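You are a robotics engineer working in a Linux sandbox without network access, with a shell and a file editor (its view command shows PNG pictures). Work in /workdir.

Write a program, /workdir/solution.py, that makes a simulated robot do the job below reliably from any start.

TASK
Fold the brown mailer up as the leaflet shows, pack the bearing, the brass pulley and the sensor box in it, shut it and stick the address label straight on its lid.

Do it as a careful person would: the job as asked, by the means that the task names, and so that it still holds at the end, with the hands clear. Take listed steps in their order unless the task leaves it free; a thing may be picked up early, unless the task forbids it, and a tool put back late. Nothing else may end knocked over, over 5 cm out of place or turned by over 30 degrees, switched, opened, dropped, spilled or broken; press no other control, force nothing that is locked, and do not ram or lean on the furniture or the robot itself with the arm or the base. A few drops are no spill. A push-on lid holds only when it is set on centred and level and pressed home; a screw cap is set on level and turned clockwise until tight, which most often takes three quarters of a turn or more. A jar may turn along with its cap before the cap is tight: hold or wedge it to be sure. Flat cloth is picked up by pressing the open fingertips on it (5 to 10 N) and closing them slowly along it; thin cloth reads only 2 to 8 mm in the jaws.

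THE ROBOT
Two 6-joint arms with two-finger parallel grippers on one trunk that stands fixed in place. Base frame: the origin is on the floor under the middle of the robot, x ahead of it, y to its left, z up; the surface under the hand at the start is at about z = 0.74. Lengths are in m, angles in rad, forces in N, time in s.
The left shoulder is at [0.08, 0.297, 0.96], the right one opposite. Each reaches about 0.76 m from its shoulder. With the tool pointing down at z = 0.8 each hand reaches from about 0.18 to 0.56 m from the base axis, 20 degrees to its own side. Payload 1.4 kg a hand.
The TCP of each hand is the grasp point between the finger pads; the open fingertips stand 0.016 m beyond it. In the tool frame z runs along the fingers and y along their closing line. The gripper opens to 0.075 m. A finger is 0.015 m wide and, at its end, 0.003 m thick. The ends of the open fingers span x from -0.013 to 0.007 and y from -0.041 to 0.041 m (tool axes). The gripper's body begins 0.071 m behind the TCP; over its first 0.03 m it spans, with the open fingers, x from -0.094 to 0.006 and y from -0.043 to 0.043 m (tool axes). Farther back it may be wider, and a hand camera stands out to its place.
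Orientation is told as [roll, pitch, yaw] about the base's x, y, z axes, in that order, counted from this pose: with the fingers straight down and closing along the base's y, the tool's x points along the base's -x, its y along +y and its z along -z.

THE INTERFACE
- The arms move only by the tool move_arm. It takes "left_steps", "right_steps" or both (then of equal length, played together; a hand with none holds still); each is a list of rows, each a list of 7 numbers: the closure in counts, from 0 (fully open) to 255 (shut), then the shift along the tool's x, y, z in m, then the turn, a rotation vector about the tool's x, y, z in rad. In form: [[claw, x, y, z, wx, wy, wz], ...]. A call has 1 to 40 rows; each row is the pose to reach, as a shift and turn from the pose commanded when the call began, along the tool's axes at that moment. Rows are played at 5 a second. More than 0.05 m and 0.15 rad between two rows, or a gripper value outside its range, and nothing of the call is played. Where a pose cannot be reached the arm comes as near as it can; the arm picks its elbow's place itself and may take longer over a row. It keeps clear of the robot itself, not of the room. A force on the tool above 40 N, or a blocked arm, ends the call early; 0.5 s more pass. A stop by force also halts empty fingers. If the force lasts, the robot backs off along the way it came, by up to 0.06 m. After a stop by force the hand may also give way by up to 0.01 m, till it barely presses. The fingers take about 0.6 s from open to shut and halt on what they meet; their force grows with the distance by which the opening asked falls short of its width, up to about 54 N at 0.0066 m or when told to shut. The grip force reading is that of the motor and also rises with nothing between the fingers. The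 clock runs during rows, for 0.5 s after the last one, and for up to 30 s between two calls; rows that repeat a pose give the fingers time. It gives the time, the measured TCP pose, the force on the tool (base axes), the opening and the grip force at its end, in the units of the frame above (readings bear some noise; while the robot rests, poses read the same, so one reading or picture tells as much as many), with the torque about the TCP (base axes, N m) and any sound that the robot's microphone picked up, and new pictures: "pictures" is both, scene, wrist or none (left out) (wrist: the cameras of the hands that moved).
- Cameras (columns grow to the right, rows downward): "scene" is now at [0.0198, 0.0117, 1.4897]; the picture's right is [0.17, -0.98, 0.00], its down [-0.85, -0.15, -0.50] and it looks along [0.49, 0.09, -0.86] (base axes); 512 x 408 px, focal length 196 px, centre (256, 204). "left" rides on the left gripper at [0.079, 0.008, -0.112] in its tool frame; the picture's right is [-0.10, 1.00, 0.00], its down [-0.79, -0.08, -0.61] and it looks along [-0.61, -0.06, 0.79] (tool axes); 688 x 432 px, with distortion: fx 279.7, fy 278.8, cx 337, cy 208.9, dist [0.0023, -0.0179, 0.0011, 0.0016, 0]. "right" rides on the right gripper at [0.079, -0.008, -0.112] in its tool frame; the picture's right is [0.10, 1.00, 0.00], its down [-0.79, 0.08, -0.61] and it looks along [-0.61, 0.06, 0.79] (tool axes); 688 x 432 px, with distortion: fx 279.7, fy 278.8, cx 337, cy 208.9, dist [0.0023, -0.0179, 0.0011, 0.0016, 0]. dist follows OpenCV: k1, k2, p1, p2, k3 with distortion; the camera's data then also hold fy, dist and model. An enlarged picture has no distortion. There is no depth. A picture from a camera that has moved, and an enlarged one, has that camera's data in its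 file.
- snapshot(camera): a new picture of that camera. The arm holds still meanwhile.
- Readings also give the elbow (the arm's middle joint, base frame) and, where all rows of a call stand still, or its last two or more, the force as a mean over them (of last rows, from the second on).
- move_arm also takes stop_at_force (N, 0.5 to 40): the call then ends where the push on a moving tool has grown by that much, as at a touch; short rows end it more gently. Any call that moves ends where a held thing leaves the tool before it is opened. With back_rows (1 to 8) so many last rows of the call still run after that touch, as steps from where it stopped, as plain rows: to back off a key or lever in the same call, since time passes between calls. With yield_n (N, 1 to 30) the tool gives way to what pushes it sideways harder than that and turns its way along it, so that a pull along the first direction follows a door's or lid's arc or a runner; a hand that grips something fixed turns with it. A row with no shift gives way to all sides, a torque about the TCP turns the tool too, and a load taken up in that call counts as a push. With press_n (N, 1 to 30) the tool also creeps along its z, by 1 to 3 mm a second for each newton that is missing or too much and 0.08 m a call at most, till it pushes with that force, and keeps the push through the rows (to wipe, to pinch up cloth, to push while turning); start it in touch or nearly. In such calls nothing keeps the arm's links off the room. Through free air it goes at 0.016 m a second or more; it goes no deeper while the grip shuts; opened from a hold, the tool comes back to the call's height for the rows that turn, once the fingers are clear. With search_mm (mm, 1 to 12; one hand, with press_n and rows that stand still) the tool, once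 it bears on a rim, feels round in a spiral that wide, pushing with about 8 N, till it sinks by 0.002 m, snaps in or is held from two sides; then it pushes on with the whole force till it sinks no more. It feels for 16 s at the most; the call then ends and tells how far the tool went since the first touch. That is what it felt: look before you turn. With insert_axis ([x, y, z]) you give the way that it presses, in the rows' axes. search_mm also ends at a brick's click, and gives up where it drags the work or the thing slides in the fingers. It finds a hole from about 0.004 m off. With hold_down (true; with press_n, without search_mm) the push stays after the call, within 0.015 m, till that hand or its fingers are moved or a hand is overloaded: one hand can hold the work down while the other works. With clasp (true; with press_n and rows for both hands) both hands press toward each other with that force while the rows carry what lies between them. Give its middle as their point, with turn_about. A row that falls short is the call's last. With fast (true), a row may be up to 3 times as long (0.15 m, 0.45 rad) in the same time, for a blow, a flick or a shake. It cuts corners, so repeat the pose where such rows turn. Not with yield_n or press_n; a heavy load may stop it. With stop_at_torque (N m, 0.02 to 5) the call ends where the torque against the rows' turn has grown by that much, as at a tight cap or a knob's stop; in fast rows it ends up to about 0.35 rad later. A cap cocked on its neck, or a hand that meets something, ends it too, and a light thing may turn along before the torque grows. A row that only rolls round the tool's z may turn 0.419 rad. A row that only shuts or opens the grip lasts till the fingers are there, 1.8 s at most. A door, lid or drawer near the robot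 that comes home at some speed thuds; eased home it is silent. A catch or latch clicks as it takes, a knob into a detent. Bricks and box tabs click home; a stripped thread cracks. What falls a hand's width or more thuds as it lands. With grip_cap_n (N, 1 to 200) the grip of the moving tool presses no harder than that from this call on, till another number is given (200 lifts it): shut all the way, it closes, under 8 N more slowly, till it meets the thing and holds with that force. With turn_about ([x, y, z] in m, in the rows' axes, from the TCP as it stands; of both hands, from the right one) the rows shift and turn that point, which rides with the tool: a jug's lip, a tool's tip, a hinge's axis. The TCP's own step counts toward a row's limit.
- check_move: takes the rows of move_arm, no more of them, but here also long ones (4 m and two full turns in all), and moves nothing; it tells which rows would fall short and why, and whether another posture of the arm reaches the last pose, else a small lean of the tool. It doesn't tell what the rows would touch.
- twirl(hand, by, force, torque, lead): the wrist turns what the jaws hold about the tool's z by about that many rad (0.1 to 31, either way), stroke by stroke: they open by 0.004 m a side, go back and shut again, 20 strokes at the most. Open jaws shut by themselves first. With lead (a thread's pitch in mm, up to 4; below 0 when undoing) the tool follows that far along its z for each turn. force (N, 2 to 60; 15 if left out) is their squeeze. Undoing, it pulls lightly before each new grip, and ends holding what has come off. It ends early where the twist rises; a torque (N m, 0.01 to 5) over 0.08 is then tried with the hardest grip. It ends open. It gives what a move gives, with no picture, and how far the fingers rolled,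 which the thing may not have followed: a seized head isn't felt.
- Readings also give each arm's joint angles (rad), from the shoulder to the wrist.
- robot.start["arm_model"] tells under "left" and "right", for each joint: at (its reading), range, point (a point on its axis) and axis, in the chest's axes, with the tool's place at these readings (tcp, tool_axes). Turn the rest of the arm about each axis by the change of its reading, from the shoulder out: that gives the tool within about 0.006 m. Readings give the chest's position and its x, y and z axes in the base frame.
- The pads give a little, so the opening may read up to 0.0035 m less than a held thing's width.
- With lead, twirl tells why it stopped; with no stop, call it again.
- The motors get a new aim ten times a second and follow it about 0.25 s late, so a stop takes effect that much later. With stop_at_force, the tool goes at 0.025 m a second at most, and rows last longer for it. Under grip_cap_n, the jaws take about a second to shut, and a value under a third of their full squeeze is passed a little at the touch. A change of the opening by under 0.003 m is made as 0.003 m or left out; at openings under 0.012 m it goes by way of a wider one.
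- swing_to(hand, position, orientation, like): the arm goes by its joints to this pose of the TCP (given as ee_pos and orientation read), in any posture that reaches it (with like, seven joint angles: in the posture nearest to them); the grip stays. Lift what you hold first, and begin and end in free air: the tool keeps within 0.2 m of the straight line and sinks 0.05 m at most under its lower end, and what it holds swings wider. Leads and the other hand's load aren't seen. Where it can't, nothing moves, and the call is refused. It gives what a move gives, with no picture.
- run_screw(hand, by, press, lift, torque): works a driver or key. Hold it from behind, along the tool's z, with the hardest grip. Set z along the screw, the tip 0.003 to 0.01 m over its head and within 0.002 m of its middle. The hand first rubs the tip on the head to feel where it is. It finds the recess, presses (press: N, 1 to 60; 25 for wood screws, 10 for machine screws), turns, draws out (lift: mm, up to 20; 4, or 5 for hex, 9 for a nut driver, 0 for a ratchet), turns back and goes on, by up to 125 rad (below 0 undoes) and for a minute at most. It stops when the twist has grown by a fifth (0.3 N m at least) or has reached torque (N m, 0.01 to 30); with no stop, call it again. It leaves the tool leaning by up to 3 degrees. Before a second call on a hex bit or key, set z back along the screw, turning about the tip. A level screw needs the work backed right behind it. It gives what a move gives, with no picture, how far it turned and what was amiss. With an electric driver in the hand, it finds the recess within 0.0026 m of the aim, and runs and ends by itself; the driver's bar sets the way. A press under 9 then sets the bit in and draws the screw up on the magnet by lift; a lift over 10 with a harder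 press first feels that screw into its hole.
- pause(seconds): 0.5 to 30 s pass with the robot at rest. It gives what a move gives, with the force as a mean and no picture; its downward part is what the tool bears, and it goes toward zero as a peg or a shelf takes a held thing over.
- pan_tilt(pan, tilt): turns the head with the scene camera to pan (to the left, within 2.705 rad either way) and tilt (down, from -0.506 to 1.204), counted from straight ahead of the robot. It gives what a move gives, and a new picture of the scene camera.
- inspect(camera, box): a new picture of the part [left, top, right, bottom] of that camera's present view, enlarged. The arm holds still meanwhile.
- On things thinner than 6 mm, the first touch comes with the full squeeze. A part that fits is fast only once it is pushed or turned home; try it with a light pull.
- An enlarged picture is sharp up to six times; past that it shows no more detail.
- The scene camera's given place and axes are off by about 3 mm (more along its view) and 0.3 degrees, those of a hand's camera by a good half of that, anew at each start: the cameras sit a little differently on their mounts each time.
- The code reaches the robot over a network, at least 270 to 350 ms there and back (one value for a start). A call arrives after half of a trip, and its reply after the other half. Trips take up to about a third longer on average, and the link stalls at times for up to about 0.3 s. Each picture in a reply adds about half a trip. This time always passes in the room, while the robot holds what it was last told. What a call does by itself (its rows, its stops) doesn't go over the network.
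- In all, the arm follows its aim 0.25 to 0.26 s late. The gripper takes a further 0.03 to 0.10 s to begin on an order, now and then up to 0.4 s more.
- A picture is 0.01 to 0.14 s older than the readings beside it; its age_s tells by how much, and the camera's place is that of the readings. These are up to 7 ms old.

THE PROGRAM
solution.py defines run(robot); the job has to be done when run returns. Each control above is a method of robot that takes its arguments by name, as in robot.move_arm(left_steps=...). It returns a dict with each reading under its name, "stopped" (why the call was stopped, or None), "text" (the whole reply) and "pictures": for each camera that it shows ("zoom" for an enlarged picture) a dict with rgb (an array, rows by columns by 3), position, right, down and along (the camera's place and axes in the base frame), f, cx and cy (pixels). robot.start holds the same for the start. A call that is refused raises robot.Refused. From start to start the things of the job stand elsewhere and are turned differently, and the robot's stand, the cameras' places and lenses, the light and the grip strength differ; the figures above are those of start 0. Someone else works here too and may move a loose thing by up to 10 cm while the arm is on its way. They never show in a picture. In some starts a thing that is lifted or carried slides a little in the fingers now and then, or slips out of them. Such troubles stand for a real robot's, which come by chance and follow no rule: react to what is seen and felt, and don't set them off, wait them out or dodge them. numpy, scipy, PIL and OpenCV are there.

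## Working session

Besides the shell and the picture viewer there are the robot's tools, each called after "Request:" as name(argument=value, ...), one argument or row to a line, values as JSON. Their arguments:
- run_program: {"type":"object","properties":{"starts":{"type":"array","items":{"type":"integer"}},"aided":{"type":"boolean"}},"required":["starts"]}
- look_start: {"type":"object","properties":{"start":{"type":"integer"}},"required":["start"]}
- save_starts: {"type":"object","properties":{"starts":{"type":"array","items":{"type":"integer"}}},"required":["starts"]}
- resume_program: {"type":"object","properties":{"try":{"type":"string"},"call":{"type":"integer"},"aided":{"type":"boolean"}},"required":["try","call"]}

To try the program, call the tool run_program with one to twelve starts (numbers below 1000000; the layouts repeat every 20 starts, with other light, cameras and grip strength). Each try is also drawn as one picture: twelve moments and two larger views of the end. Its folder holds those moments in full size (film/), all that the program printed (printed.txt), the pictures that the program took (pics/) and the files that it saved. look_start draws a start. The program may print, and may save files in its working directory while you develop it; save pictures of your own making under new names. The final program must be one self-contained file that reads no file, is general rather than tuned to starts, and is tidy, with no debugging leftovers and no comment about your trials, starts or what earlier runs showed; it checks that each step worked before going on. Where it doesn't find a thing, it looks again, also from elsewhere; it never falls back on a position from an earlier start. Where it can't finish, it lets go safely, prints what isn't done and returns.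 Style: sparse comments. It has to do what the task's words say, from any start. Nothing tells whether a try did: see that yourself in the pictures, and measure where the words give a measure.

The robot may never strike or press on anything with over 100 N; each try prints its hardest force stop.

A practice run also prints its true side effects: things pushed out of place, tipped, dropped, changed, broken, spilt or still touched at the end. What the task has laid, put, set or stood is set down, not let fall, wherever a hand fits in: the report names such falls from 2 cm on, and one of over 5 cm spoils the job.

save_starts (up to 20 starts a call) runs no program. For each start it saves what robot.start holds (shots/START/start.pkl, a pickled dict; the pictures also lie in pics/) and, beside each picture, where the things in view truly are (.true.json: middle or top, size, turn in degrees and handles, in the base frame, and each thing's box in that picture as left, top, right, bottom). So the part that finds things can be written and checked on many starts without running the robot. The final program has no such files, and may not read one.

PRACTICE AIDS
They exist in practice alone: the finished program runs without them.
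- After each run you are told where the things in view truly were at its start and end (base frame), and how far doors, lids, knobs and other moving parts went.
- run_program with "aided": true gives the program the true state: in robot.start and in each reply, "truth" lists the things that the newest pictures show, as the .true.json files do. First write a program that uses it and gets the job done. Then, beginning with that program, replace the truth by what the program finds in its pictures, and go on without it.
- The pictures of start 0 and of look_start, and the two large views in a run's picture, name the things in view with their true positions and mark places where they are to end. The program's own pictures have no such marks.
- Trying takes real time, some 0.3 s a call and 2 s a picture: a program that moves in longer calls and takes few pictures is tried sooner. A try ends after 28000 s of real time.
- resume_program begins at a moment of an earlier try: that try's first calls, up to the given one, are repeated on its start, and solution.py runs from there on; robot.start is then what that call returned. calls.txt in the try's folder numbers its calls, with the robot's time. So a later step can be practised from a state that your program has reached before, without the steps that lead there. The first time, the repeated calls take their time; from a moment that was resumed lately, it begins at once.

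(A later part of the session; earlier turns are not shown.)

Request:
run_program(
  starts=[26,29,34,37,22,27],
  aided=true,
)

```text
start 26: the program ran to its end; ended at 14 s after 12 calls; force stops 0; side effects: none; picture: runs/083_start26/film.png
truly, at the start (base frame, m): brown mailer middle [0.325, -0.153, 0.741], turned -30.0 degrees; bearing middle [0.208, 0.188, 0.749], turned -131.0 degrees; brown mailer inside top [0.327, -0.15, 0.743], turned -30.0 degrees; brass pulley middle [0.488, 0.132, 0.753], turned 132.0 degrees; sensor box middle [0.344, 0.209, 0.753], turned -94.0 degrees; address label middle [0.289, -0.435, 0.815], turned -121.0 degrees; brown mailer front wall middle [0.286, -0.221, 0.741], turned to 0.0 degrees (shut 90.0, open 0.0); brown mailer left lid wing middle [0.32, 0.029, 0.741], turned to 0.0 degrees (shut 90.0, open 0.0); brown mailer right front ear middle [0.379, -0.274, 0.741], turned to -0.0 degrees (shut 90.0, open 0.0); brown mailer left back ear middle [0.271, -0.033, 0.741], turned to 0.0 degrees (shut 90.0, open 0.0); brown mailer right outer wall middle [0.424, -0.212, 0.741], turned to -0.0 degrees (shut 90.0, open 0.0); brown mailer right wall top middle [0.45, -0.227, 0.741], turned to -0.0 degrees (shut 90.0, open 0.0); brown mailer back wall middle [0.365, -0.086, 0.741], turned to -0.0 degrees (shut 90.0, open 0.0); brown mailer left front ear middle [0.194, -0.165, 0.741], turned to -0.0 degrees (shut 90.0, open 0.0); brown mailer right back ear middle [0.456, -0.142, 0.741], turned to 0.0 degrees (shut 90.0, open 0.0); brown mailer left wall top middle [0.2, -0.08, 0.741], turned to -0.0 degrees (shut 90.0, open 0.0)
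truly, at the end (base frame, m): brown mailer middle [0.325, -0.153, 0.741], turned -30.0 degrees; bearing middle [0.208, 0.188, 0.749], turned -131.0 degrees; brown mailer inside top [0.327, -0.15, 0.743], turned -30.0 degrees; brass pulley middle [0.488, 0.132, 0.753], turned 132.0 degrees; sensor box middle [0.344, 0.209, 0.753], turned -94.0 degrees; address label middle [0.289, -0.435, 0.815], turned -121.0 degrees; label feeder middle [0.327, -0.457, 0.777], turned -121.0 degrees; brown mailer right front ear middle [0.379, -0.274, 0.741], turned to -0.0 degrees (shut 90.0, open 0.0); brown mailer front wall middle [0.286, -0.221, 0.741], turned to 0.0 degrees (shut 90.0, open 0.0); brown mailer right outer wall middle [0.424, -0.212, 0.741], turned to -0.0 degrees (shut 90.0, open 0.0); brown mailer left front ear middle [0.194, -0.165, 0.741], turned to -0.0 degrees (shut 90.0, open 0.0); brown mailer right wall top middle [0.45, -0.227, 0.741], turned to -0.0 degrees (shut 90.0, open 0.0); brown mailer right inner wall middle [0.475, -0.241, 0.741], turned to -0.0 degrees (shut 90.0, open 0.0)
truly, parts that move: brown mailer front wall turns from 90 (shut) to 0 (open) degrees: 0 at the start, 0 to 0 on the way, 0 at the end; brown mailer left lid wing turns from 90 (shut) to 0 (open) degrees: 0 at the start, 0 to 0 on the way, 0 at the end; brown mailer right front ear turns from 90 (shut) to 0 (open) degrees: -0 at the start, -0 to -0 on the way, -0 at the end; brown mailer left back ear turns from 90 (shut) to 0 (open) degrees: 0 at the start, 0 to 0 on the way, 0 at the end; brown mailer right outer wall turns from 90 (shut) to 0 (open) degrees: -0 at the start, -0 to -0 on the way, -0 at the end; brown mailer right wall top turns from 90 (shut) to 0 (open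) degrees: -0 at the start, -0 to -0 on the way, -0 at the end; brown mailer back wall turns from 90 (shut) to 0 (open) degrees: -0 at the start, -0 to -0 on the way, -0 at the end; brown mailer left front ear turns from 90 (shut) to 0 (open) degrees: -0 at the start, -0 to -0 on the way, -0 at the end

start 29: the program ran to its end; ended at 14 s after 12 calls; force stops 0; side effects: none; picture: runs/083_start29/film.png
truly, at the start (base frame, m): brown mailer middle [0.269, -0.191, 0.741], turned -70.0 degrees; bearing middle [0.401, 0.04, 0.749], turned -127.0 degrees; brown mailer inside top [0.273, -0.19, 0.743], turned -70.0 degrees; brass pulley middle [0.376, 0.17, 0.753], turned -142.0 degrees; sensor box middle [0.233, 0.256, 0.753], turned -110.0 degrees; address label middle [0.443, -0.44, 0.815], turned -113.0 degrees; brown mailer right outer wall middle [0.309, -0.299, 0.741], turned to -0.0 degrees (shut 90.0, open 0.0); brown mailer right back ear middle [0.378, -0.265, 0.741], turned to 0.0 degrees (shut 90.0, open 0.0); brown mailer back wall middle [0.343, -0.164, 0.741], turned to -0.0 degrees (shut 90.0, open 0.0); brown mailer right wall top middle [0.319, -0.327, 0.741], turned to -0.0 degrees (shut 90.0, open 0.0); brown mailer right front ear middle [0.234, -0.318, 0.741], turned to -0.0 degrees (shut 90.0, open 0.0); brown mailer right inner wall middle [0.329, -0.354, 0.741], turned to -0.0 degrees (shut 90.0, open 0.0); brown mailer front wall middle [0.196, -0.218, 0.741], turned to 0.0 degrees (shut 90.0, open 0.0); brown mailer left inner wall middle [0.209, -0.028, 0.741], turned to -0.0 degrees (shut 90.0, open 0.0); brown mailer right lid wing middle [0.448, -0.228, 0.741], turned to 0.0 degrees (shut 90.0, open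 0.0); brown mailer left back ear middle [0.304, -0.064, 0.741], turned to 0.0 degrees (shut 90.0, open 0.0)
truly, at the end (base frame, m): brown mailer middle [0.269, -0.191, 0.741], turned -70.0 degrees; bearing middle [0.401, 0.04, 0.749], turned -127.0 degrees; brown mailer inside top [0.273, -0.19, 0.743], turned -70.0 degrees; brass pulley middle [0.376, 0.17, 0.753], turned -142.0 degrees; sensor box middle [0.233, 0.256, 0.753], turned -110.0 degrees; address label middle [0.443, -0.44, 0.815], turned -113.0 degrees; brown mailer right inner wall middle [0.329, -0.354, 0.741], turned to -0.0 degrees (shut 90.0, open 0.0); brown mailer right front ear middle [0.234, -0.318, 0.741], turned to -0.0 degrees (shut 90.0, open 0.0); brown mailer right wall top middle [0.319, -0.327, 0.741], turned to -0.0 degrees (shut 90.0, open 0.0); label feeder middle [0.484, -0.457, 0.777], turned -113.0 degrees; brown mailer right outer wall middle [0.309, -0.299, 0.741], turned to -0.0 degrees (shut 90.0, open 0.0); brown mailer right back ear middle [0.378, -0.265, 0.741], turned to 0.0 degrees (shut 90.0, open 0.0); brown mailer front wall middle [0.196, -0.218, 0.741], turned to 0.0 degrees (shut 90.0, open 0.0); brown mailer right lid wing middle [0.448, -0.228, 0.741], turned to 0.0 degrees (shut 90.0, open 0.0); brown mailer back wall middle [0.343, -0.164, 0.741], turned to -0.0 degrees (shut 90.0, open 0.0)
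truly, parts that move: brown mailer right outer wall turns from 90 (shut) to 0 (open) degrees: -0 at the start, -0 to -0 on the way, -0 at the end; brown mailer right back ear turns from 90 (shut) to 0 (open) degrees: 0 at the start, 0 to 0 on the way, 0 at the end; brown mailer back wall turns from 90 (shut) to 0 (open) degrees: -0 at the start, -0 to -0 on the way, -0 at the end; brown mailer right wall top turns from 90 (shut) to 0 (open) degrees: -0 at the start, -0 to -0 on the way, -0 at the end; brown mailer right front ear turns from 90 (shut) to 0 (open) degrees: -0 at the start, -0 to -0 on the way, -0 at the end; brown mailer right inner wall turns from 90 (shut) to 0 (open) degrees: -0 at the start, -0 to -0 on the way, -0 at the end; brown mailer front wall turns from 90 (shut) to 0 (open) degrees: 0 at the start, 0 to 0 on the way, 0 at the end; brown mailer left inner wall turns from 90 (shut) to 0 (open) degrees: -0 at the start, -0 to -0 on the way, -0 at the end

start 34: the program ran to its end; ended at 13 s after 12 calls; force stops 0; side effects: none; picture: runs/083_start34/film.png
truly, at the start (base frame, m): brown mailer middle [0.405, 0.072, 0.741], turned -100.0 degrees; bearing middle [0.553, 0.196, 0.749], turned 71.0 degrees; brown mailer inside top [0.409, 0.071, 0.743], turned -100.0 degrees; brass pulley middle [0.652, 0.13, 0.753], turned -85.0 degrees; sensor box middle [0.675, 0.307, 0.753], turned -151.0 degrees; address label middle [0.631, -0.308, 0.815], turned -91.0 degrees; brown mailer left front ear middle [0.349, 0.191, 0.741], turned to -0.0 degrees (shut 90.0, open 0.0); brown mailer left outer wall middle [0.425, 0.185, 0.741], turned to -0.0 degrees (shut 90.0, open 0.0); brown mailer left wall top middle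 [0.431, 0.214, 0.741], turned to -0.0 degrees (shut 90.0, open 0.0); brown mailer front wall middle [0.329, 0.085, 0.741], turned to 0.0 degrees (shut 90.0, open 0.0); brown mailer left inner wall middle [0.436, 0.243, 0.741], turned to -0.0 degrees (shut 90.0, open 0.0); brown mailer right front ear middle [0.311, -0.02, 0.741], turned to -0.0 degrees (shut 90.0, open 0.0); brown mailer left back ear middle [0.499, 0.164, 0.741], turned to 0.0 degrees (shut 90.0, open 0.0); brown mailer back wall middle [0.482, 0.058, 0.741], turned to -0.0 degrees (shut 90.0, open 0.0); brown mailer right wall top middle [0.38, -0.071, 0.741], turned to -0.0 degrees (shut 90.0, open 0.0); brown mailer right outer wall middle [0.385, -0.042, 0.741], turned to -0.0 degrees (shut 90.0, open 0.0)
truly, at the end (base frame, m): brown mailer middle [0.405, 0.072, 0.741], turned -100.0 degrees; bearing middle [0.553, 0.196, 0.749], turned 71.0 degrees; brown mailer inside top [0.409, 0.071, 0.743], turned -100.0 degrees; brass pulley middle [0.652, 0.13, 0.753], turned -85.0 degrees; sensor box middle [0.675, 0.307, 0.753], turned -151.0 degrees; address label middle [0.631, -0.308, 0.815], turned -91.0 degrees; brown mailer left inner wall middle [0.436, 0.243, 0.741], turned to -0.0 degrees (shut 90.0, open 0.0); brown mailer left front ear middle [0.349, 0.191, 0.741], turned to -0.0 degrees (shut 90.0, open 0.0); brown mailer left wall top middle [0.431, 0.214, 0.741], turned to -0.0 degrees (shut 90.0, open 0.0); brown mailer left outer wall middle [0.425, 0.185, 0.741], turned to -0.0 degrees (shut 90.0, open 0.0)
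truly, parts that move: brown mailer left front ear turns from 90 (shut) to 0 (open) degrees: -0 at the start, -0 to -0 on the way, -0 at the end; brown mailer left outer wall turns from 90 (shut) to 0 (open) degrees: -0 at the start, -0 to -0 on the way, -0 at the end; brown mailer left wall top turns from 90 (shut) to 0 (open) degrees: -0 at the start, -0 to -0 on the way, -0 at the end; brown mailer front wall turns from 90 (shut) to 0 (open) degrees: 0 at the start, 0 to 0 on the way, 0 at the end; brown mailer left inner wall turns from 90 (shut) to 0 (open) degrees: -0 at the start, -0 to -0 on the way, -0 at the end; brown mailer right front ear turns from 90 (shut) to 0 (open) degrees: -0 at the start, -0 to -0 on the way, -0 at the end; brown mailer left back ear turns from 90 (shut) to 0 (open) degrees: 0 at the start, 0 to 0 on the way, 0 at the end; brown mailer back wall turns from 90 (shut) to 0 (open) degrees: -0 at the start, -0 to -0 on the way, -0 at the end

start 37: the program ran to its end; ended at 13 s after 12 calls; force stops 0; side effects: none; picture: runs/083_start37/film.png
truly, at the start (base frame, m): brown mailer middle [0.459, -0.06, 0.741], turned -116.0 degrees; bearing middle [0.401, 0.122, 0.749], turned -140.0 degrees; brown mailer inside top [0.463, -0.061, 0.743], turned -116.0 degrees; brass pulley middle [0.635, 0.004, 0.753], turned -34.0 degrees; sensor box middle [0.509, 0.178, 0.753], turned -152.0 degrees; address label middle [0.421, -0.449, 0.815], turned -119.0 degrees; brown mailer right wall top middle [0.396, -0.19, 0.741], turned to -0.0 degrees (shut 90.0, open 0.0); brown mailer right inner wall middle [0.383, -0.216, 0.741], turned to -0.0 degrees (shut 90.0, open 0.0); brown mailer right outer wall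 middle [0.409, -0.163, 0.741], turned to -0.0 degrees (shut 90.0, open 0.0); brown mailer right front ear middle [0.344, -0.122, 0.741], turned to -0.0 degrees (shut 90.0, open 0.0); brown mailer right back ear middle [0.481, -0.19, 0.741], turned to 0.0 degrees (shut 90.0, open 0.0); brown mailer left front ear middle [0.438, 0.07, 0.741], turned to -0.0 degrees (shut 90.0, open 0.0); brown mailer front wall middle [0.39, -0.026, 0.741], turned to 0.0 degrees (shut 90.0, open 0.0); brown mailer back wall middle [0.53, -0.094, 0.741], turned to -0.0 degrees (shut 90.0, open 0.0); brown mailer right lid wing middle [0.557, -0.214, 0.741], turned to 0.0 degrees (shut 90.0, open 0.0); brown mailer left outer wall middle [0.51, 0.044, 0.741], turned to -0.0 degrees (shut 90.0, open 0.0)
truly, at the end (base frame, m): brown mailer middle [0.459, -0.06, 0.741], turned -116.0 degrees; bearing middle [0.401, 0.122, 0.749], turned -140.0 degrees; brown mailer inside top [0.463, -0.061, 0.743], turned -116.0 degrees; brass pulley middle [0.635, 0.004, 0.753], turned -34.0 degrees; sensor box middle [0.509, 0.178, 0.753], turned -152.0 degrees; address label middle [0.421, -0.449, 0.815], turned -119.0 degrees; label feeder middle [0.459, -0.47, 0.777], turned -119.0 degrees; brown mailer right inner wall middle [0.383, -0.216, 0.741], turned to -0.0 degrees (shut 90.0, open 0.0); brown mailer right wall top middle [0.396, -0.19, 0.741], turned to -0.0 degrees (shut 90.0, open 0.0)
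truly, parts that move: brown mailer right wall top turns from 90 (shut) to 0 (open) degrees: -0 at the start, -0 to -0 on the way, -0 at the end; brown mailer right inner wall turns from 90 (shut) to 0 (open) degrees: -0 at the start, -0 to -0 on the way, -0 at the end; brown mailer right outer wall turns from 90 (shut) to 0 (open) degrees: -0 at the start, -0 to -0 on the way, -0 at the end; brown mailer right front ear turns from 90 (shut) to 0 (open) degrees: -0 at the start, -0 to -0 on the way, -0 at the end; brown mailer right back ear turns from 90 (shut) to 0 (open) degrees: 0 at the start, 0 to 0 on the way, 0 at the end; brown mailer left front ear turns from 90 (shut) to 0 (open) degrees: -0 at the start, -0 to -0 on the way, -0 at the end; brown mailer front wall turns from 90 (shut) to 0 (open) degrees: 0 at the start, 0 to 0 on the way, 0 at the end; brown mailer back wall turns from 90 (shut) to 0 (open) degrees: -0 at the start, -0 to -0 on the way, -0 at the end

start 22: the program ran to its end; ended at 13 s after 12 calls; force stops 0; side effects: none; picture: runs/083_start22/film.png
truly, at the start (base frame, m): brown mailer middle [0.414, 0.085, 0.741], turned 118.0 degrees; bearing middle [0.618, 0.146, 0.749], turned 36.0 degrees; brown mailer inside top [0.41, 0.083, 0.743], turned 118.0 degrees; brass pulley middle [0.481, 0.241, 0.753], turned -58.0 degrees; sensor box middle [0.449, 0.343, 0.753], turned 84.0 degrees; address label middle [0.565, -0.356, 0.815], turned -106.0 degrees; brown mailer left lid wing middle [0.323, -0.074, 0.741], turned to 0.0 degrees (shut 90.0, open 0.0); brown mailer tuck flap middle [0.214, -0.024, 0.741], turned to -0.0 degrees (shut 90.0, open 0.0); brown mailer lid middle [0.278, 0.011, 0.741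], turned to -0.0 degrees (shut 90.0, open 0.0); brown mailer left back ear middle [0.398, -0.046, 0.741], turned to 0.0 degrees (shut 90.0, open 0.0); brown mailer back wall middle [0.345, 0.047, 0.741], turned to -0.0 degrees (shut 90.0, open 0.0); brown mailer right lid wing middle [0.232, 0.095, 0.741], turned to 0.0 degrees (shut 90.0, open 0.0); brown mailer left outer wall middle [0.469, -0.017, 0.741], turned to -0.0 degrees (shut 90.0, open 0.0); brown mailer right back ear middle [0.295, 0.142, 0.741], turned to 0.0 degrees (shut 90.0, open 0.0); brown mailer left wall top middle [0.483, -0.043, 0.741], turned to -0.0 degrees (shut 90.0, open 0.0); brown mailer left inner wall middle [0.497, -0.068, 0.741], turned to -0.0 degrees (shut 90.0, open 0.0)
truly, at the end (base frame, m): brown mailer middle [0.414, 0.085, 0.741], turned 118.0 degrees; bearing middle [0.618, 0.146, 0.749], turned 36.0 degrees; brown mailer inside top [0.41, 0.083, 0.743], turned 118.0 degrees; brass pulley middle [0.481, 0.241, 0.753], turned -58.0 degrees; sensor box middle [0.449, 0.343, 0.753], turned 84.0 degrees; address label middle [0.565, -0.356, 0.815], turned -106.0 degrees; brown mailer right inner wall middle [0.331, 0.237, 0.741], turned to 0.0 degrees (shut 90.0, open 0.0); brown mailer right wall top middle [0.345, 0.212, 0.741], turned to -0.0 degrees (shut 90.0, open 0.0); brown mailer right outer wall middle [0.359, 0.186, 0.741], turned to -0.0 degrees (shut 90.0, open 0.0); brown mailer right front ear middle [0.43, 0.215, 0.741], turned to -0.0 degrees (shut 90.0, open 0.0)
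truly, parts that move: brown mailer left lid wing turns from 90 (shut) to 0 (open) degrees: 0 at the start, 0 to 0 on the way, 0 at the end; brown mailer tuck flap turns from 90 (shut) to 0 (open) degrees: -0 at the start, -0 to -0 on the way, -0 at the end; brown mailer lid turns from 90 (shut) to 0 (open) degrees: -0 at the start, -0 to -0 on the way, -0 at the end; brown mailer left back ear turns from 90 (shut) to 0 (open) degrees: 0 at the start, 0 to 0 on the way, 0 at the end; brown mailer back wall turns from 90 (shut) to 0 (open) degrees: -0 at the start, -0 to -0 on the way, -0 at the end; brown mailer right lid wing turns from 90 (shut) to 0 (open) degrees: 0 at the start, 0 to 0 on the way, 0 at the end; brown mailer left outer wall turns from 90 (shut) to 0 (open) degrees: -0 at the start, -0 to -0 on the way, -0 at the end; brown mailer right back ear turns from 90 (shut) to 0 (open) degrees: 0 at the start, 0 to 0 on the way, 0 at the end

start 27: the program ran to its end; ended at 13 s after 12 calls; force stops 0; side effects: none; picture: runs/083_start27/film.png
truly, at the start (base frame, m): brown mailer middle [0.345, -0.092, 0.741], turned 57.0 degrees; bearing middle [0.296, 0.19, 0.749], turned 116.0 degrees; brown mailer inside top [0.342, -0.09, 0.743], turned 57.0 degrees; brass pulley middle [0.367, 0.323, 0.753], turned -43.0 degrees; sensor box middle [0.546, 0.284, 0.753], turned 143.0 degrees; address label middle [0.501, -0.348, 0.815], turned -125.0 degrees; brown mailer right lid wing middle [0.266, 0.073, 0.741], turned to 0.0 degrees (shut 90.0, open 0.0); brown mailer right back ear middle [0.338, 0.04, 0.741], turned to 0.0 degrees (shut 90.0, open 0.0); brown mailer back wall middle [0.279, -0.05, 0.741], turned to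 -0.0 degrees (shut 90.0, open 0.0); brown mailer left back ear middle [0.223, -0.141, 0.741], turned to 0.0 degrees (shut 90.0, open 0.0); brown mailer lid middle [0.215, -0.009, 0.741], turned to -0.0 degrees (shut 90.0, open 0.0); brown mailer left lid wing middle [0.162, -0.089, 0.741], turned to 0.0 degrees (shut 90.0, open 0.0); brown mailer right inner wall middle [0.439, 0.054, 0.741], turned to -0.0 degrees (shut 90.0, open 0.0); brown mailer right wall top middle [0.423, 0.03, 0.741], turned to -0.0 degrees (shut 90.0, open 0.0); brown mailer left outer wall middle [0.283, -0.189, 0.741], turned to -0.0 degrees (shut 90.0, open 0.0); brown mailer right outer wall middle [0.407, 0.005, 0.741], turned to -0.0 degrees (shut 90.0, open 0.0)
truly, at the end (base frame, m): brown mailer middle [0.345, -0.092, 0.741], turned 57.0 degrees; bearing middle [0.296, 0.19, 0.749], turned 116.0 degrees; brown mailer inside top [0.342, -0.09, 0.743], turned 57.0 degrees; brass pulley middle [0.367, 0.323, 0.753], turned -43.0 degrees; sensor box middle [0.546, 0.284, 0.753], turned 143.0 degrees; address label middle [0.501, -0.348, 0.815], turned -125.0 degrees; brown mailer left inner wall middle [0.251, -0.238, 0.741], turned to 0.0 degrees (shut 90.0, open 0.0); brown mailer left wall top middle [0.267, -0.214, 0.741], turned to -0.0 degrees (shut 90.0, open 0.0); label feeder middle [0.537, -0.373, 0.777], turned -125.0 degrees; brown mailer left front ear middle [0.352, -0.224, 0.741], turned to -0.0 degrees (shut 90.0, open 0.0); brown mailer left outer wall middle [0.283, -0.189, 0.741], turned to -0.0 degrees (shut 90.0, open 0.0)
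truly, parts that move: brown mailer right lid wing turns from 90 (shut) to 0 (open) degrees: 0 at the start, 0 to 0 on the way, 0 at the end; brown mailer right back ear turns from 90 (shut) to 0 (open) degrees: 0 at the start, 0 to 0 on the way, 0 at the end; brown mailer back wall turns from 90 (shut) to 0 (open) degrees: -0 at the start, -0 to -0 on the way, -0 at the end; brown mailer left back ear turns from 90 (shut) to 0 (open) degrees: 0 at the start, 0 to 0 on the way, 0 at the end; brown mailer lid turns from 90 (shut) to 0 (open) degrees: -0 at the start, -0 to -0 on the way, -0 at the end; brown mailer left lid wing turns from 90 (shut) to 0 (open) degrees: 0 at the start, 0 to 0 on the way, 0 at the end; brown mailer right inner wall turns from 90 (shut) to 0 (open) degrees: -0 at the start, -0 to -0 on the way, -0 at the end; brown mailer right wall top turns from 90 (shut) to 0 (open) degrees: -0 at the start, -0 to -0 on the way, -0 at the end
```

```bash
cd /workdir && ls && wc -l src/* && ls runs | tail -12 && ls runs/083_start26 runs/083_start26/pics
```

```text
__pycache__
dev
lg
lq
mk
pics
runs
shots
solution.py
src
start0
wz
  260 src/a_core.py
  166 src/b_see.py
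  415 src/c_fold.py
  106 src/d_pack.py
   96 src/e1.py
   86 src/e2.py
  102 src/e3.py
   88 src/e4.py
  174 src/e5.py
   26 src/e6.py
   27 src/e7.py
   24 src/e8.py
   15 src/e9.py
  161 src/x_dbg.py
 1746 total
077_start1
078_start1
079_start1
080_start1
081_start1
082_start1
083_start22
083_start26
083_start27
083_start29
083_start34
083_start37
runs/083_start26:
calls.txt
film
film.png
log.txt
pics
printed.txt
solution.py
truth.pkl

runs/083_start26/pics:
000_left.json
000_left.png
000_right.json
000_right.png
000_scene.json
000_scene.png
002_scene.json
002_scene.png
003_zoom.json
003_zoom.png
004_zoom.json
004_zoom.png
005_zoom.json
005_zoom.png
006_scene.json
006_scene.png
007_zoom.json
007_zoom.png
008_zoom.json
008_zoom.png
009_zoom.json
009_zoom.png
010_zoom.json
010_zoom.png
011_zoom.json
011_zoom.png
012_scene.json
012_scene.png
```

```bash
cd /workdir && cat src/a_core.py src/b_see.py
```

```text
import re

import cv2
import numpy as np
from scipy.optimize import least_squares
from scipy.spatial.transform import Rotation

X, Y, Z = np.eye(3)
MM = 0.001
DEG = np.pi / 180
TABLE = 0.74
HANDS = ('left', 'right')
SIDE = {'left': 1, 'right': -1}
OTHER = {'left': 'right', 'right': 'left'}


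class Failed(Exception):
    pass


# ---------------------------------------------------------------- geometry

DOWN = np.diag([-1.0, 1.0, -1.0])


def rot(v):
    return Rotation.from_rotvec(v).as_matrix()


def rotvec(R):
    return Rotation.from_matrix(R).as_rotvec()


def unit(v):
    return np.asarray(v, float) / np.linalg.norm(v)


def wrap(a, period=2 * np.pi):
    return (a + period / 2) % period - period / 2


def heading(a):
    return np.array([np.cos(a), np.sin(a), 0.0])


def tool(yaw=0.0, lean=None, by=0.0):
    """Fingers down and turned by yaw, then the hand's body leant toward `lean`."""
    R = rot(Z * yaw) @ DOWN
    return R if lean is None else rot(np.cross(Z, unit(lean)) * by) @ R


# ---------------------------------------------------------------- arm model

TIP = 0.016
OPEN = 0.075
WRIST = np.array([-0.044, 0.0, -0.1663 - TIP])
UPPER, FORE, CRANK, HAND = 0.264, 0.2522, 0.2402, 0.074
LIMITS = np.array([[-2.58, 3.02], [-1.536, 2.059], [0.035, 3.054],
                   [-1.536, 1.536], [-1.536, 1.536], [-2.059, 2.059]])
STIFFNESS = np.array([70.0, 75.0, 65.0, 10.0, 10.0, 10.0])


def shoulder(h):
    return np.array([0.06, 0.3 * SIDE[h], 0.96])


def forward(h, q):
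    """Fingertip place, tool axes, and each joint's point and axis."""
    f = heading(-SIDE[h] * q[0])
    n = np.array([-f[1], f[0], 0.0])

    def link(a):
        return np.sin(a) * f + np.cos(a) * Z

    pitch = q[1] + q[2] + q[3]
    s = shoulder(h) + 0.02 * f
    e = s + UPPER * link(q[1])
    w = e + FORE * link(q[1] + q[2] - CRANK)
    p = w + HAND * link(pitch)
    z = np.cos(q[4]) * link(pitch) + np.sin(q[4]) * n
    a = link(pitch - np.pi / 2)
    x = -np.cos(q[5]) * a - np.sin(q[5]) * np.cross(z, a)
    R = np.column_stack([x, np.cross(z, x), z])
    return p - R @ WRIST, R, np.array([shoulder(h), s, e, w, p, p]), np.array([-SIDE[h] * Z, n, n, n, a, z])


def inverse(h, p, R):
    """Joint angles and their least margin to a limit (negative: out of reach)."""
    w = p + R @ WRIST - shoulder(h)
    az = np.arctan2(w[1], w[0])
    f = heading(az)
    z = R[:, 2]
    pitch = np.arctan2(z @ f, z[2]) % (2 * np.pi)
    e = np.sin(pitch) * Z - np.cos(pitch) * f
    a = w @ f - 0.02 - HAND * np.sin(pitch), w[2] - HAND * np.cos(pitch)
    d = np.hypot(*a)
    bend = np.arccos(np.clip((d * d - UPPER ** 2 - FORE ** 2) / (2 * UPPER * FORE), -1, 1))
    lift = np.arctan2(*a) - np.arctan2(FORE * np.sin(bend), UPPER + FORE * np.cos(bend))
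    q = np.array([-SIDE[h] * az, lift, bend + CRANK, pitch - lift - bend - CRANK,
                  np.arcsin(np.clip(z[1] * f[0] - z[0] * f[1], -1, 1)),
                  np.arctan2(R[:, 1] @ e, -R[:, 0] @ e)])
    return q, min((q - LIMITS[:, 0]).min(), (LIMITS[:, 1] - q).min(), 8 * (UPPER + FORE - d))


class Aim:
    """Where the point between the fingertips is to be, with the opening and the push to exert."""

    def __init__(self, p, R, gap, push=(0, 0, 0), twist=(0, 0, 0)):
        self.p, self.R, self.gap = np.array(p, float), R, gap
        self.push, self.twist = np.array(push, float), np.array(twist, float)

    def but(self, shift=0.0, **new):
        a = Aim(**{**vars(self), **new})
        a.p = a.p + shift
        return a

    def toward(self, b, t):
        def mix(u, v):
            return u + (v - u) * t
        return Aim(mix(self.p, b.p), self.R @ rot(rotvec(self.R.T @ b.R) * t), mix(self.gap, b.gap),
                   mix(self.push, b.push), mix(self.twist, b.twist))


class Arms:
    """Moves the soft arms in true coordinates, allowing for joint errors and joint springs."""

    def __init__(self, robot):
        self.robot = robot
        self.reply = robot.start
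        self.offset = {h: np.zeros(6) for h in HANDS}
        self.trim = {h: np.zeros(6) for h in HANDS}
        self.sent, self.aim = {}, {}
        self.clicked = False
        for h in HANDS:
            self.resync(h, self.gap(h))

    def read(self, h):
        R = Rotation.from_euler('xyz', self.reply[h + '_orientation']).as_matrix() @ DOWN
        return np.array(self.reply[h + '_ee_pos']) + TIP * R[:, 2], R

    def joints(self, h):
        return inverse(h, *self.read(h))[0]

    def pose(self, h):
        return forward(h, self.joints(h) + self.offset[h])[:2]

    def gap(self, h):
        return self.reply[h + '_finger_gap']

    def force(self, h):
        return np.array(self.reply[h + '_ft_force'])

    def resync(self, h, gap):
        self.sent[h] = self.read(h)
        self.aim[h] = Aim(*self.pose(h), gap)
        self.trim[h] = np.zeros(6)

    def command(self, h, a):
        q = inverse(h, a.p, a.R)[0]
        _, _, points, axes = forward(h, q)
        load = np.cross(axes, a.p - points) @ a.push + axes @ a.twist
        q = q - self.offset[h] + self.trim[h] + load / STIFFNESS
        p, R = forward(h, np.clip(q, LIMITS[:, 0] + 0.01, LIMITS[:, 1] - 0.01))[:2]
        return p, R

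    def swing(self, h, a):
        self.trim[h] = np.zeros(6)
        p, R = self.command(h, a)
        self.reply = self.robot.swing_to(hand=h, position=(p - TIP * R[:, 2]).tolist(),
                                         orientation=Rotation.from_matrix(R @ DOWN).as_euler('xyz').tolist())
        self.sent[h], self.aim[h] = (p, R), a.but(gap=self.aim[h].gap)

    def count(self, h, a, b, step, turn):
        was, now = self.command(h, a), self.command(h, b)
        n = max(np.linalg.norm(b.p - a.p) / step, np.linalg.norm(now[0] - was[0]) / 0.04,
                np.linalg.norm(rotvec(was[1].T @ now[1])) / turn, np.linalg.norm(b.push - a.push) / 5)
        return max(1, int(np.ceil(n - 1e-6)))

    def plan(self, ways, step, turn):
        """Rows for each hand; ways with equally many aims keep in step."""
        legs = {h: list(zip([self.aim[h]] + way[:-1], way)) for h, way in ways.items()}
        counts = {h: [self.count(h, a, b, step, turn) for a, b in legs[h]] for h in ways}
        if len(set(map(len, ways.values()))) == 1:
            counts = dict.fromkeys(ways, np.max(list(counts.values()), 0))
        rows = {h: [] for h in ways}
        for h in ways:
            p, R = self.sent[h]
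            for (a, b), n in zip(legs[h], counts[h]):
                for k in range(1, n + 1):
                    c = a.toward(b, k / n)
                    q, Q = self.command(h, c)
                    spin = rotvec(R.T @ Q)
                    far = np.linalg.norm(q - p) + TIP * np.linalg.norm(spin)
                    m = int(max(far / 0.048, np.linalg.norm(spin) / 0.145)) + 1
                    rows[h] += [(c, p + (q - p) * j / m, R @ rot(spin * j / m)) for j in range(1, m + 1)]
                    p, R = q, Q
        return rows

    def play(self, rows, pictures, options):
        """Sends the rows; returns how many of them were played before a stop, or None if there was none."""
        n = max(map(len, rows.values()))
        for r in rows.values():
            r += r[-1:] * (n - len(r))
        for i in range(0, n, 40):
            steps = {}
            for h, r in rows.items():
                p, R = self.sent[h]
                steps[h + '_steps'] = [
                    [int(round(255 * np.clip(1 - a.gap / OPEN, 0, 1)))]
                    + (R.T @ (q - TIP * Q[:, 2] - p) + TIP * Z).tolist() + rotvec(R.T @ Q).tolist()
                    for a, q, Q in r[i:i + 40]]
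            self.reply = self.robot.move_arm(pictures=pictures if i + 40 >= n else 'none', **steps, **options)
            stop = self.reply['stopped']
            self.clicked |= 'click' in self.reply['text']
            row = re.search(r'row (\d+)', stop or '')
            last = min(n, i + (int(row[1]) if row else 40)) - 1
            short = [line for line in self.reply['text'].split('\n') if 'short by' in line]
            for h, r in rows.items():
                self.aim[h], self.sent[h] = r[last][0], r[last][1:]
            for h in HANDS:
                if stop or any(line.startswith(h) for line in short):
                    self.sent[h] = self.read(h)
            if short or stop:  #DBG
                print('!!', (stop or '')[:90], last, 'of', n, [l[:5] + l[56:220] for l in short])  #DBG
            if stop or short and i + 40 < n:
                return last
        return None

    def go(self, ways, step=0.035, turn=0.135, pictures='none', resume=2, **options):
        """Plays a list of aims for each hand given; after a stop the pushes are taken up again, a little eased."""
        rows = self.plan(ways, step, turn)
        done = self.play(rows, pictures, options)
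        if done is None:
            return True
        hit = [h for h in HANDS if h + ' hand' in (self.reply['stopped'] or '')]
        was = dict(self.aim)
        for h in HANDS:
            self.resync(h, was[h].gap)
        if not resume:
            return False

        def eased(h, a):
            return a.but(push=a.push * 0.8) if h in hit and np.linalg.norm(a.push) > 9 else a

        again = {h: [was[h].but(push=was[h].push / 5), eased(h, was[h])] for h in HANDS if h in ways or was[h].push.any()}
        for h in again:
            again[h] += [eased(h, a) for a, _, _ in rows[h][done:]] if h in ways else again[h][-1:] * (max(map(len, rows.values())) - done)
        return self.go(again, step, turn, pictures, resume - 1, **options)

    def settle(self, *hands, within=1.2 * MM, tries=2, **options):
        """Trims away the lag that friction leaves in free air."""
        for _ in range(tries):
            off = [h for h in hands if np.linalg.norm(self.pose(h)[0] - self.aim[h].p) > within]
            if not off:
                return
            for h in off:
                a = self.aim[h]
                lag = inverse(h, a.p, a.R)[0] - self.offset[h] - self.joints(h)
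                self.trim[h] = np.clip(self.trim[h] + lag, -0.025, 0.025)
            self.go({h: [self.aim[h]] for h in off}, **options)


# ---------------------------------------------------------------- cameras

class View:
    """A picture and the camera that took it."""

    def __init__(self, picture):
        self.rgb = np.asarray(picture['rgb'])
        self.at = np.array(picture['position'], float)
        self.R = Rotation.from_matrix(np.column_stack([picture[k] for k in ('right', 'down', 'along')])).as_matrix()
        self.f = np.array([picture['f'], picture.get('fy') or picture['f']])
        self.c = np.array([picture['cx'], picture['cy']]) - 0.5
        self.dist = picture.get('dist')
        self.size = np.array(self.rgb.shape[1::-1])
        im = cv2.GaussianBlur(self.rgb.astype(np.float32), (0, 0), 0.7)
        self.brown = np.clip(8 * (im[..., 0] - im[..., 2]) / (im[..., 0] + im[..., 2] + 40), -1, 1)

    def pixel(self, P, at=None, R=None):
        v = (P - (self.at if at is None else at)) @ (self.R if R is None else R)
        z = np.maximum(v[..., 2], 1e-3)
        x, y = v[..., 0] / z, v[..., 1] / z
        if self.dist is not None:
            k1, k2, p1, p2, k3 = self.dist
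            r = np.minimum(x * x + y * y, 2.6)
            g = 1 + r * (k1 + r * (k2 + r * k3))
            x, y = x * g + 2 * p1 * x * y + p2 * (r + 2 * x * x), y * g + p1 * (r + 2 * y * y) + 2 * p2 * x * y
        return np.stack([x, y], -1) * self.f + self.c

    def inside(self, q, margin=0):
        return ((q > margin) & (q < self.size - 1 - margin)).all(-1)


def sample(image, q):
    m = np.clip(q, -1e4, 1e4).astype(np.float32).reshape(len(q), -1, 2)
    return cv2.remap(image, m, None, cv2.INTER_LINEAR).reshape(q.shape[:-1] + image.shape[2:])


def edge_pixels(view, P, T, N, at=None, R=None):
    """Edge points in the picture, with the picture's outward normal at each."""
    q = view.pixel(P, at, R)
    t = view.pixel(P + T * MM, at, R) - q
    n = np.stack([t[:, 1], -t[:, 0]], 1) / (np.linalg.norm(t, axis=1)[:, None] + 1e-9)
    return q, n * np.sign((n * (view.pixel(P + N * MM, at, R) - q)).sum(1))[:, None]


def seek_edges(view, q, n, reach):
    """Where card gives way to background along each normal."""
    d = np.arange(-reach - 2, reach + 2.01, 0.5)
    s = sample(view.brown, q[:, None] + n[:, None] * d[None, :, None])
    sharp = np.maximum(s[:, 2:-6] - s[:, 6:-2], 0)
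    k = (s[:, :-8] - s[:, 8:] + sharp).argmax(1)
    i, d = np.arange(len(k)), d[4:-4]
    found = (s[i, k] > 0.15) & (s[i, k + 8] < -0.15) & view.inside(q, reach + 3)
    w = sharp ** 2 * (abs(d[None] - d[k][:, None]) <= 2)
    return q + n * ((w * d).sum(1) / (w.sum(1) + 1e-9))[:, None], found


def robust_step(f, x, prior, scale):
    r = f(x)
    J = np.stack([(f(x + e * 1e-5) - r) / 1e-5 for e in np.eye(len(x))], 1)
    w = 1 / (1 + (r / scale) ** 2)
    H = J.T @ (J * w[:, None]) + np.diag(prior)
    return x - np.linalg.solve(H, J.T @ (w * r)), r, H


# ---------------------------------------------------------------- the blank

CARD = 2.6 * MM
HALF_OUTLINE = [(0, -95), (7.5, -98.5), (11.5, -105.7), (86, -105.7), (86, -103.6), (107.5, -102.3), (133.3, -87.5),
                (133.3, -59.5), (129.5, -55.2), (130, -53.7), (143, -53.7), (143, -49.5), (200.5, -46.2),
                (200.5, -11), (200.5, 11), (200.5, 46.2), (143, 49.3), (143, 53.5), (130, 53.5), (129.5, 55.2),
                (133.3, 59.5), (133.3, 87.5), (107.5, 102), (86, 103.3), (80.5, 107.5), (92.8, 112.9),
                (100.8, 119.5), (110.5, 131.5), (122, 150.9), (122, 183), (79, 199), (78.3, 205.3), (73, 206.5),
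                (73, 231), (71.2, 239.5), (65.7, 247.4), (58, 251.7), (50, 253.2), (0, 253.2)]
OUTLINE = np.array(HALF_OUTLINE + [(-u, v) for u, v in HALF_OUTLINE[-2:0:-1]]) * MM


class Box:
    """The mailer's place: u runs to its right, v toward its lid, from the middle of its base."""

    def __init__(self, centre, yaw):
        self.centre, self.yaw = np.array([centre[0], centre[1], TABLE]), yaw
        self.R = rot(Z * yaw)
        self.u, self.v = self.R[:, 0], self.R[:, 1]

    def at(self, u, v, z=0.0):
        return self.centre + self.R @ np.array([u, v, z]) * MM


def flat_edges(box, step=0.006):
    P, T = [], []
    for a, b in zip(OUTLINE, np.roll(OUTLINE, -1, 0)):
        length = np.linalg.norm(b - a)
        if length > 0.009 and not (abs(a[0]) > 0.2 and max(abs(a[1]), abs(b[1])) < 0.012):
            n = max(1, int(length / step))
            t = (b - a) / length
            P += [[*(a + t * (0.003 + (length - 0.006) * (k + 0.5) / n)), 0.0024] for k in range(n)]
            T += [[*t, 0]] * n
    T = np.array(T) @ box.R.T
    return box.centre + np.array(P) @ box.R.T, T, np.cross(T, Z)


def place_camera(view, box, span=7):
    """The camera's true place, from the outline of the flat blank."""
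    P, T, N = flat_edges(box)

    def match(R):
        q, n = edge_pixels(view, P, T, N, R=R)
        return (sample(view.brown, q - 5 * n) - sample(view.brown, q + 5 * n)).sum()

    turns = np.arange(-span, span + 0.1)
    R = max((view.R @ rot(np.array([a, b, c]) * DEG) for a in turns for b in turns for c in (-3, 0, 3)), key=match)
    x = np.zeros(6)
    for reach in (12, 10, 8, 6, 4, 3, 3):
        q, n = edge_pixels(view, P, T, N, view.at + x[:3], rot(x[3:]) @ R)
        seen, ok = seek_edges(view, q, n, reach)
        if ok.sum() < 25:
            return None

        def miss(x):
            return ((view.pixel(P[ok], view.at + x[:3], rot(x[3:]) @ R) - seen[ok]) * n[ok]).sum(1)

        for _ in range(3):
            x, r, H = robust_step(miss, x, [1e3] * 3 + [10] * 3, reach / 5)
    if np.median(abs(r)) > 0.45:
        return None
    return view.at + x[:3], rot(x[3:]) @ R, np.linalg.inv(H)


class Calibration:
    """Fits one arm's joint errors and its camera's seat to the places found for that camera."""

    def __init__(self, h):
        self.h, self.shots, self.x = h, [], np.zeros(12)

    def camera(self, q, place, axes, x):
        p, R = forward(self.h, q + x[:6])[:2]
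        return p + R @ (place + x[6:9]), R @ rot(x[9:]) @ axes

    def mount(self, arms, view):
        p, R = arms.read(self.h)
        return arms.joints(self.h), R.T @ (view.at - p), R.T @ view.R

    def correct(self, arms, view):
        view.at, view.R = self.camera(*self.mount(arms, view), self.x)
        return view

    def add(self, arms, view, box):
        mount = self.mount(arms, view)
        fit = place_camera(self.correct(arms, view), box, 3 if self.shots else 7)
        if fit is None:
            return False
        spread = fit[2] * 0.1 + np.diag([0.001 ** 2] * 3 + [0.0035 ** 2] * 3)
        self.shots.append((mount, fit[0], fit[1], np.linalg.cholesky(np.linalg.inv(spread)).T))

        def miss(x):
            out = [x / ([0.05] * 6 + [0.0015] * 3 + [0.003] * 3)]
            for m, at, R, weight in self.shots:
                p, Q = self.camera(*m, x)
                out.append(weight @ np.r_[p - at, rotvec(Q @ R.T)])
            return np.concatenate(out)

        self.x = least_squares(miss, self.x, loss='soft_l1', f_scale=2.0).x
        arms.offset[self.h] = self.x[:6].copy()
        return True
```

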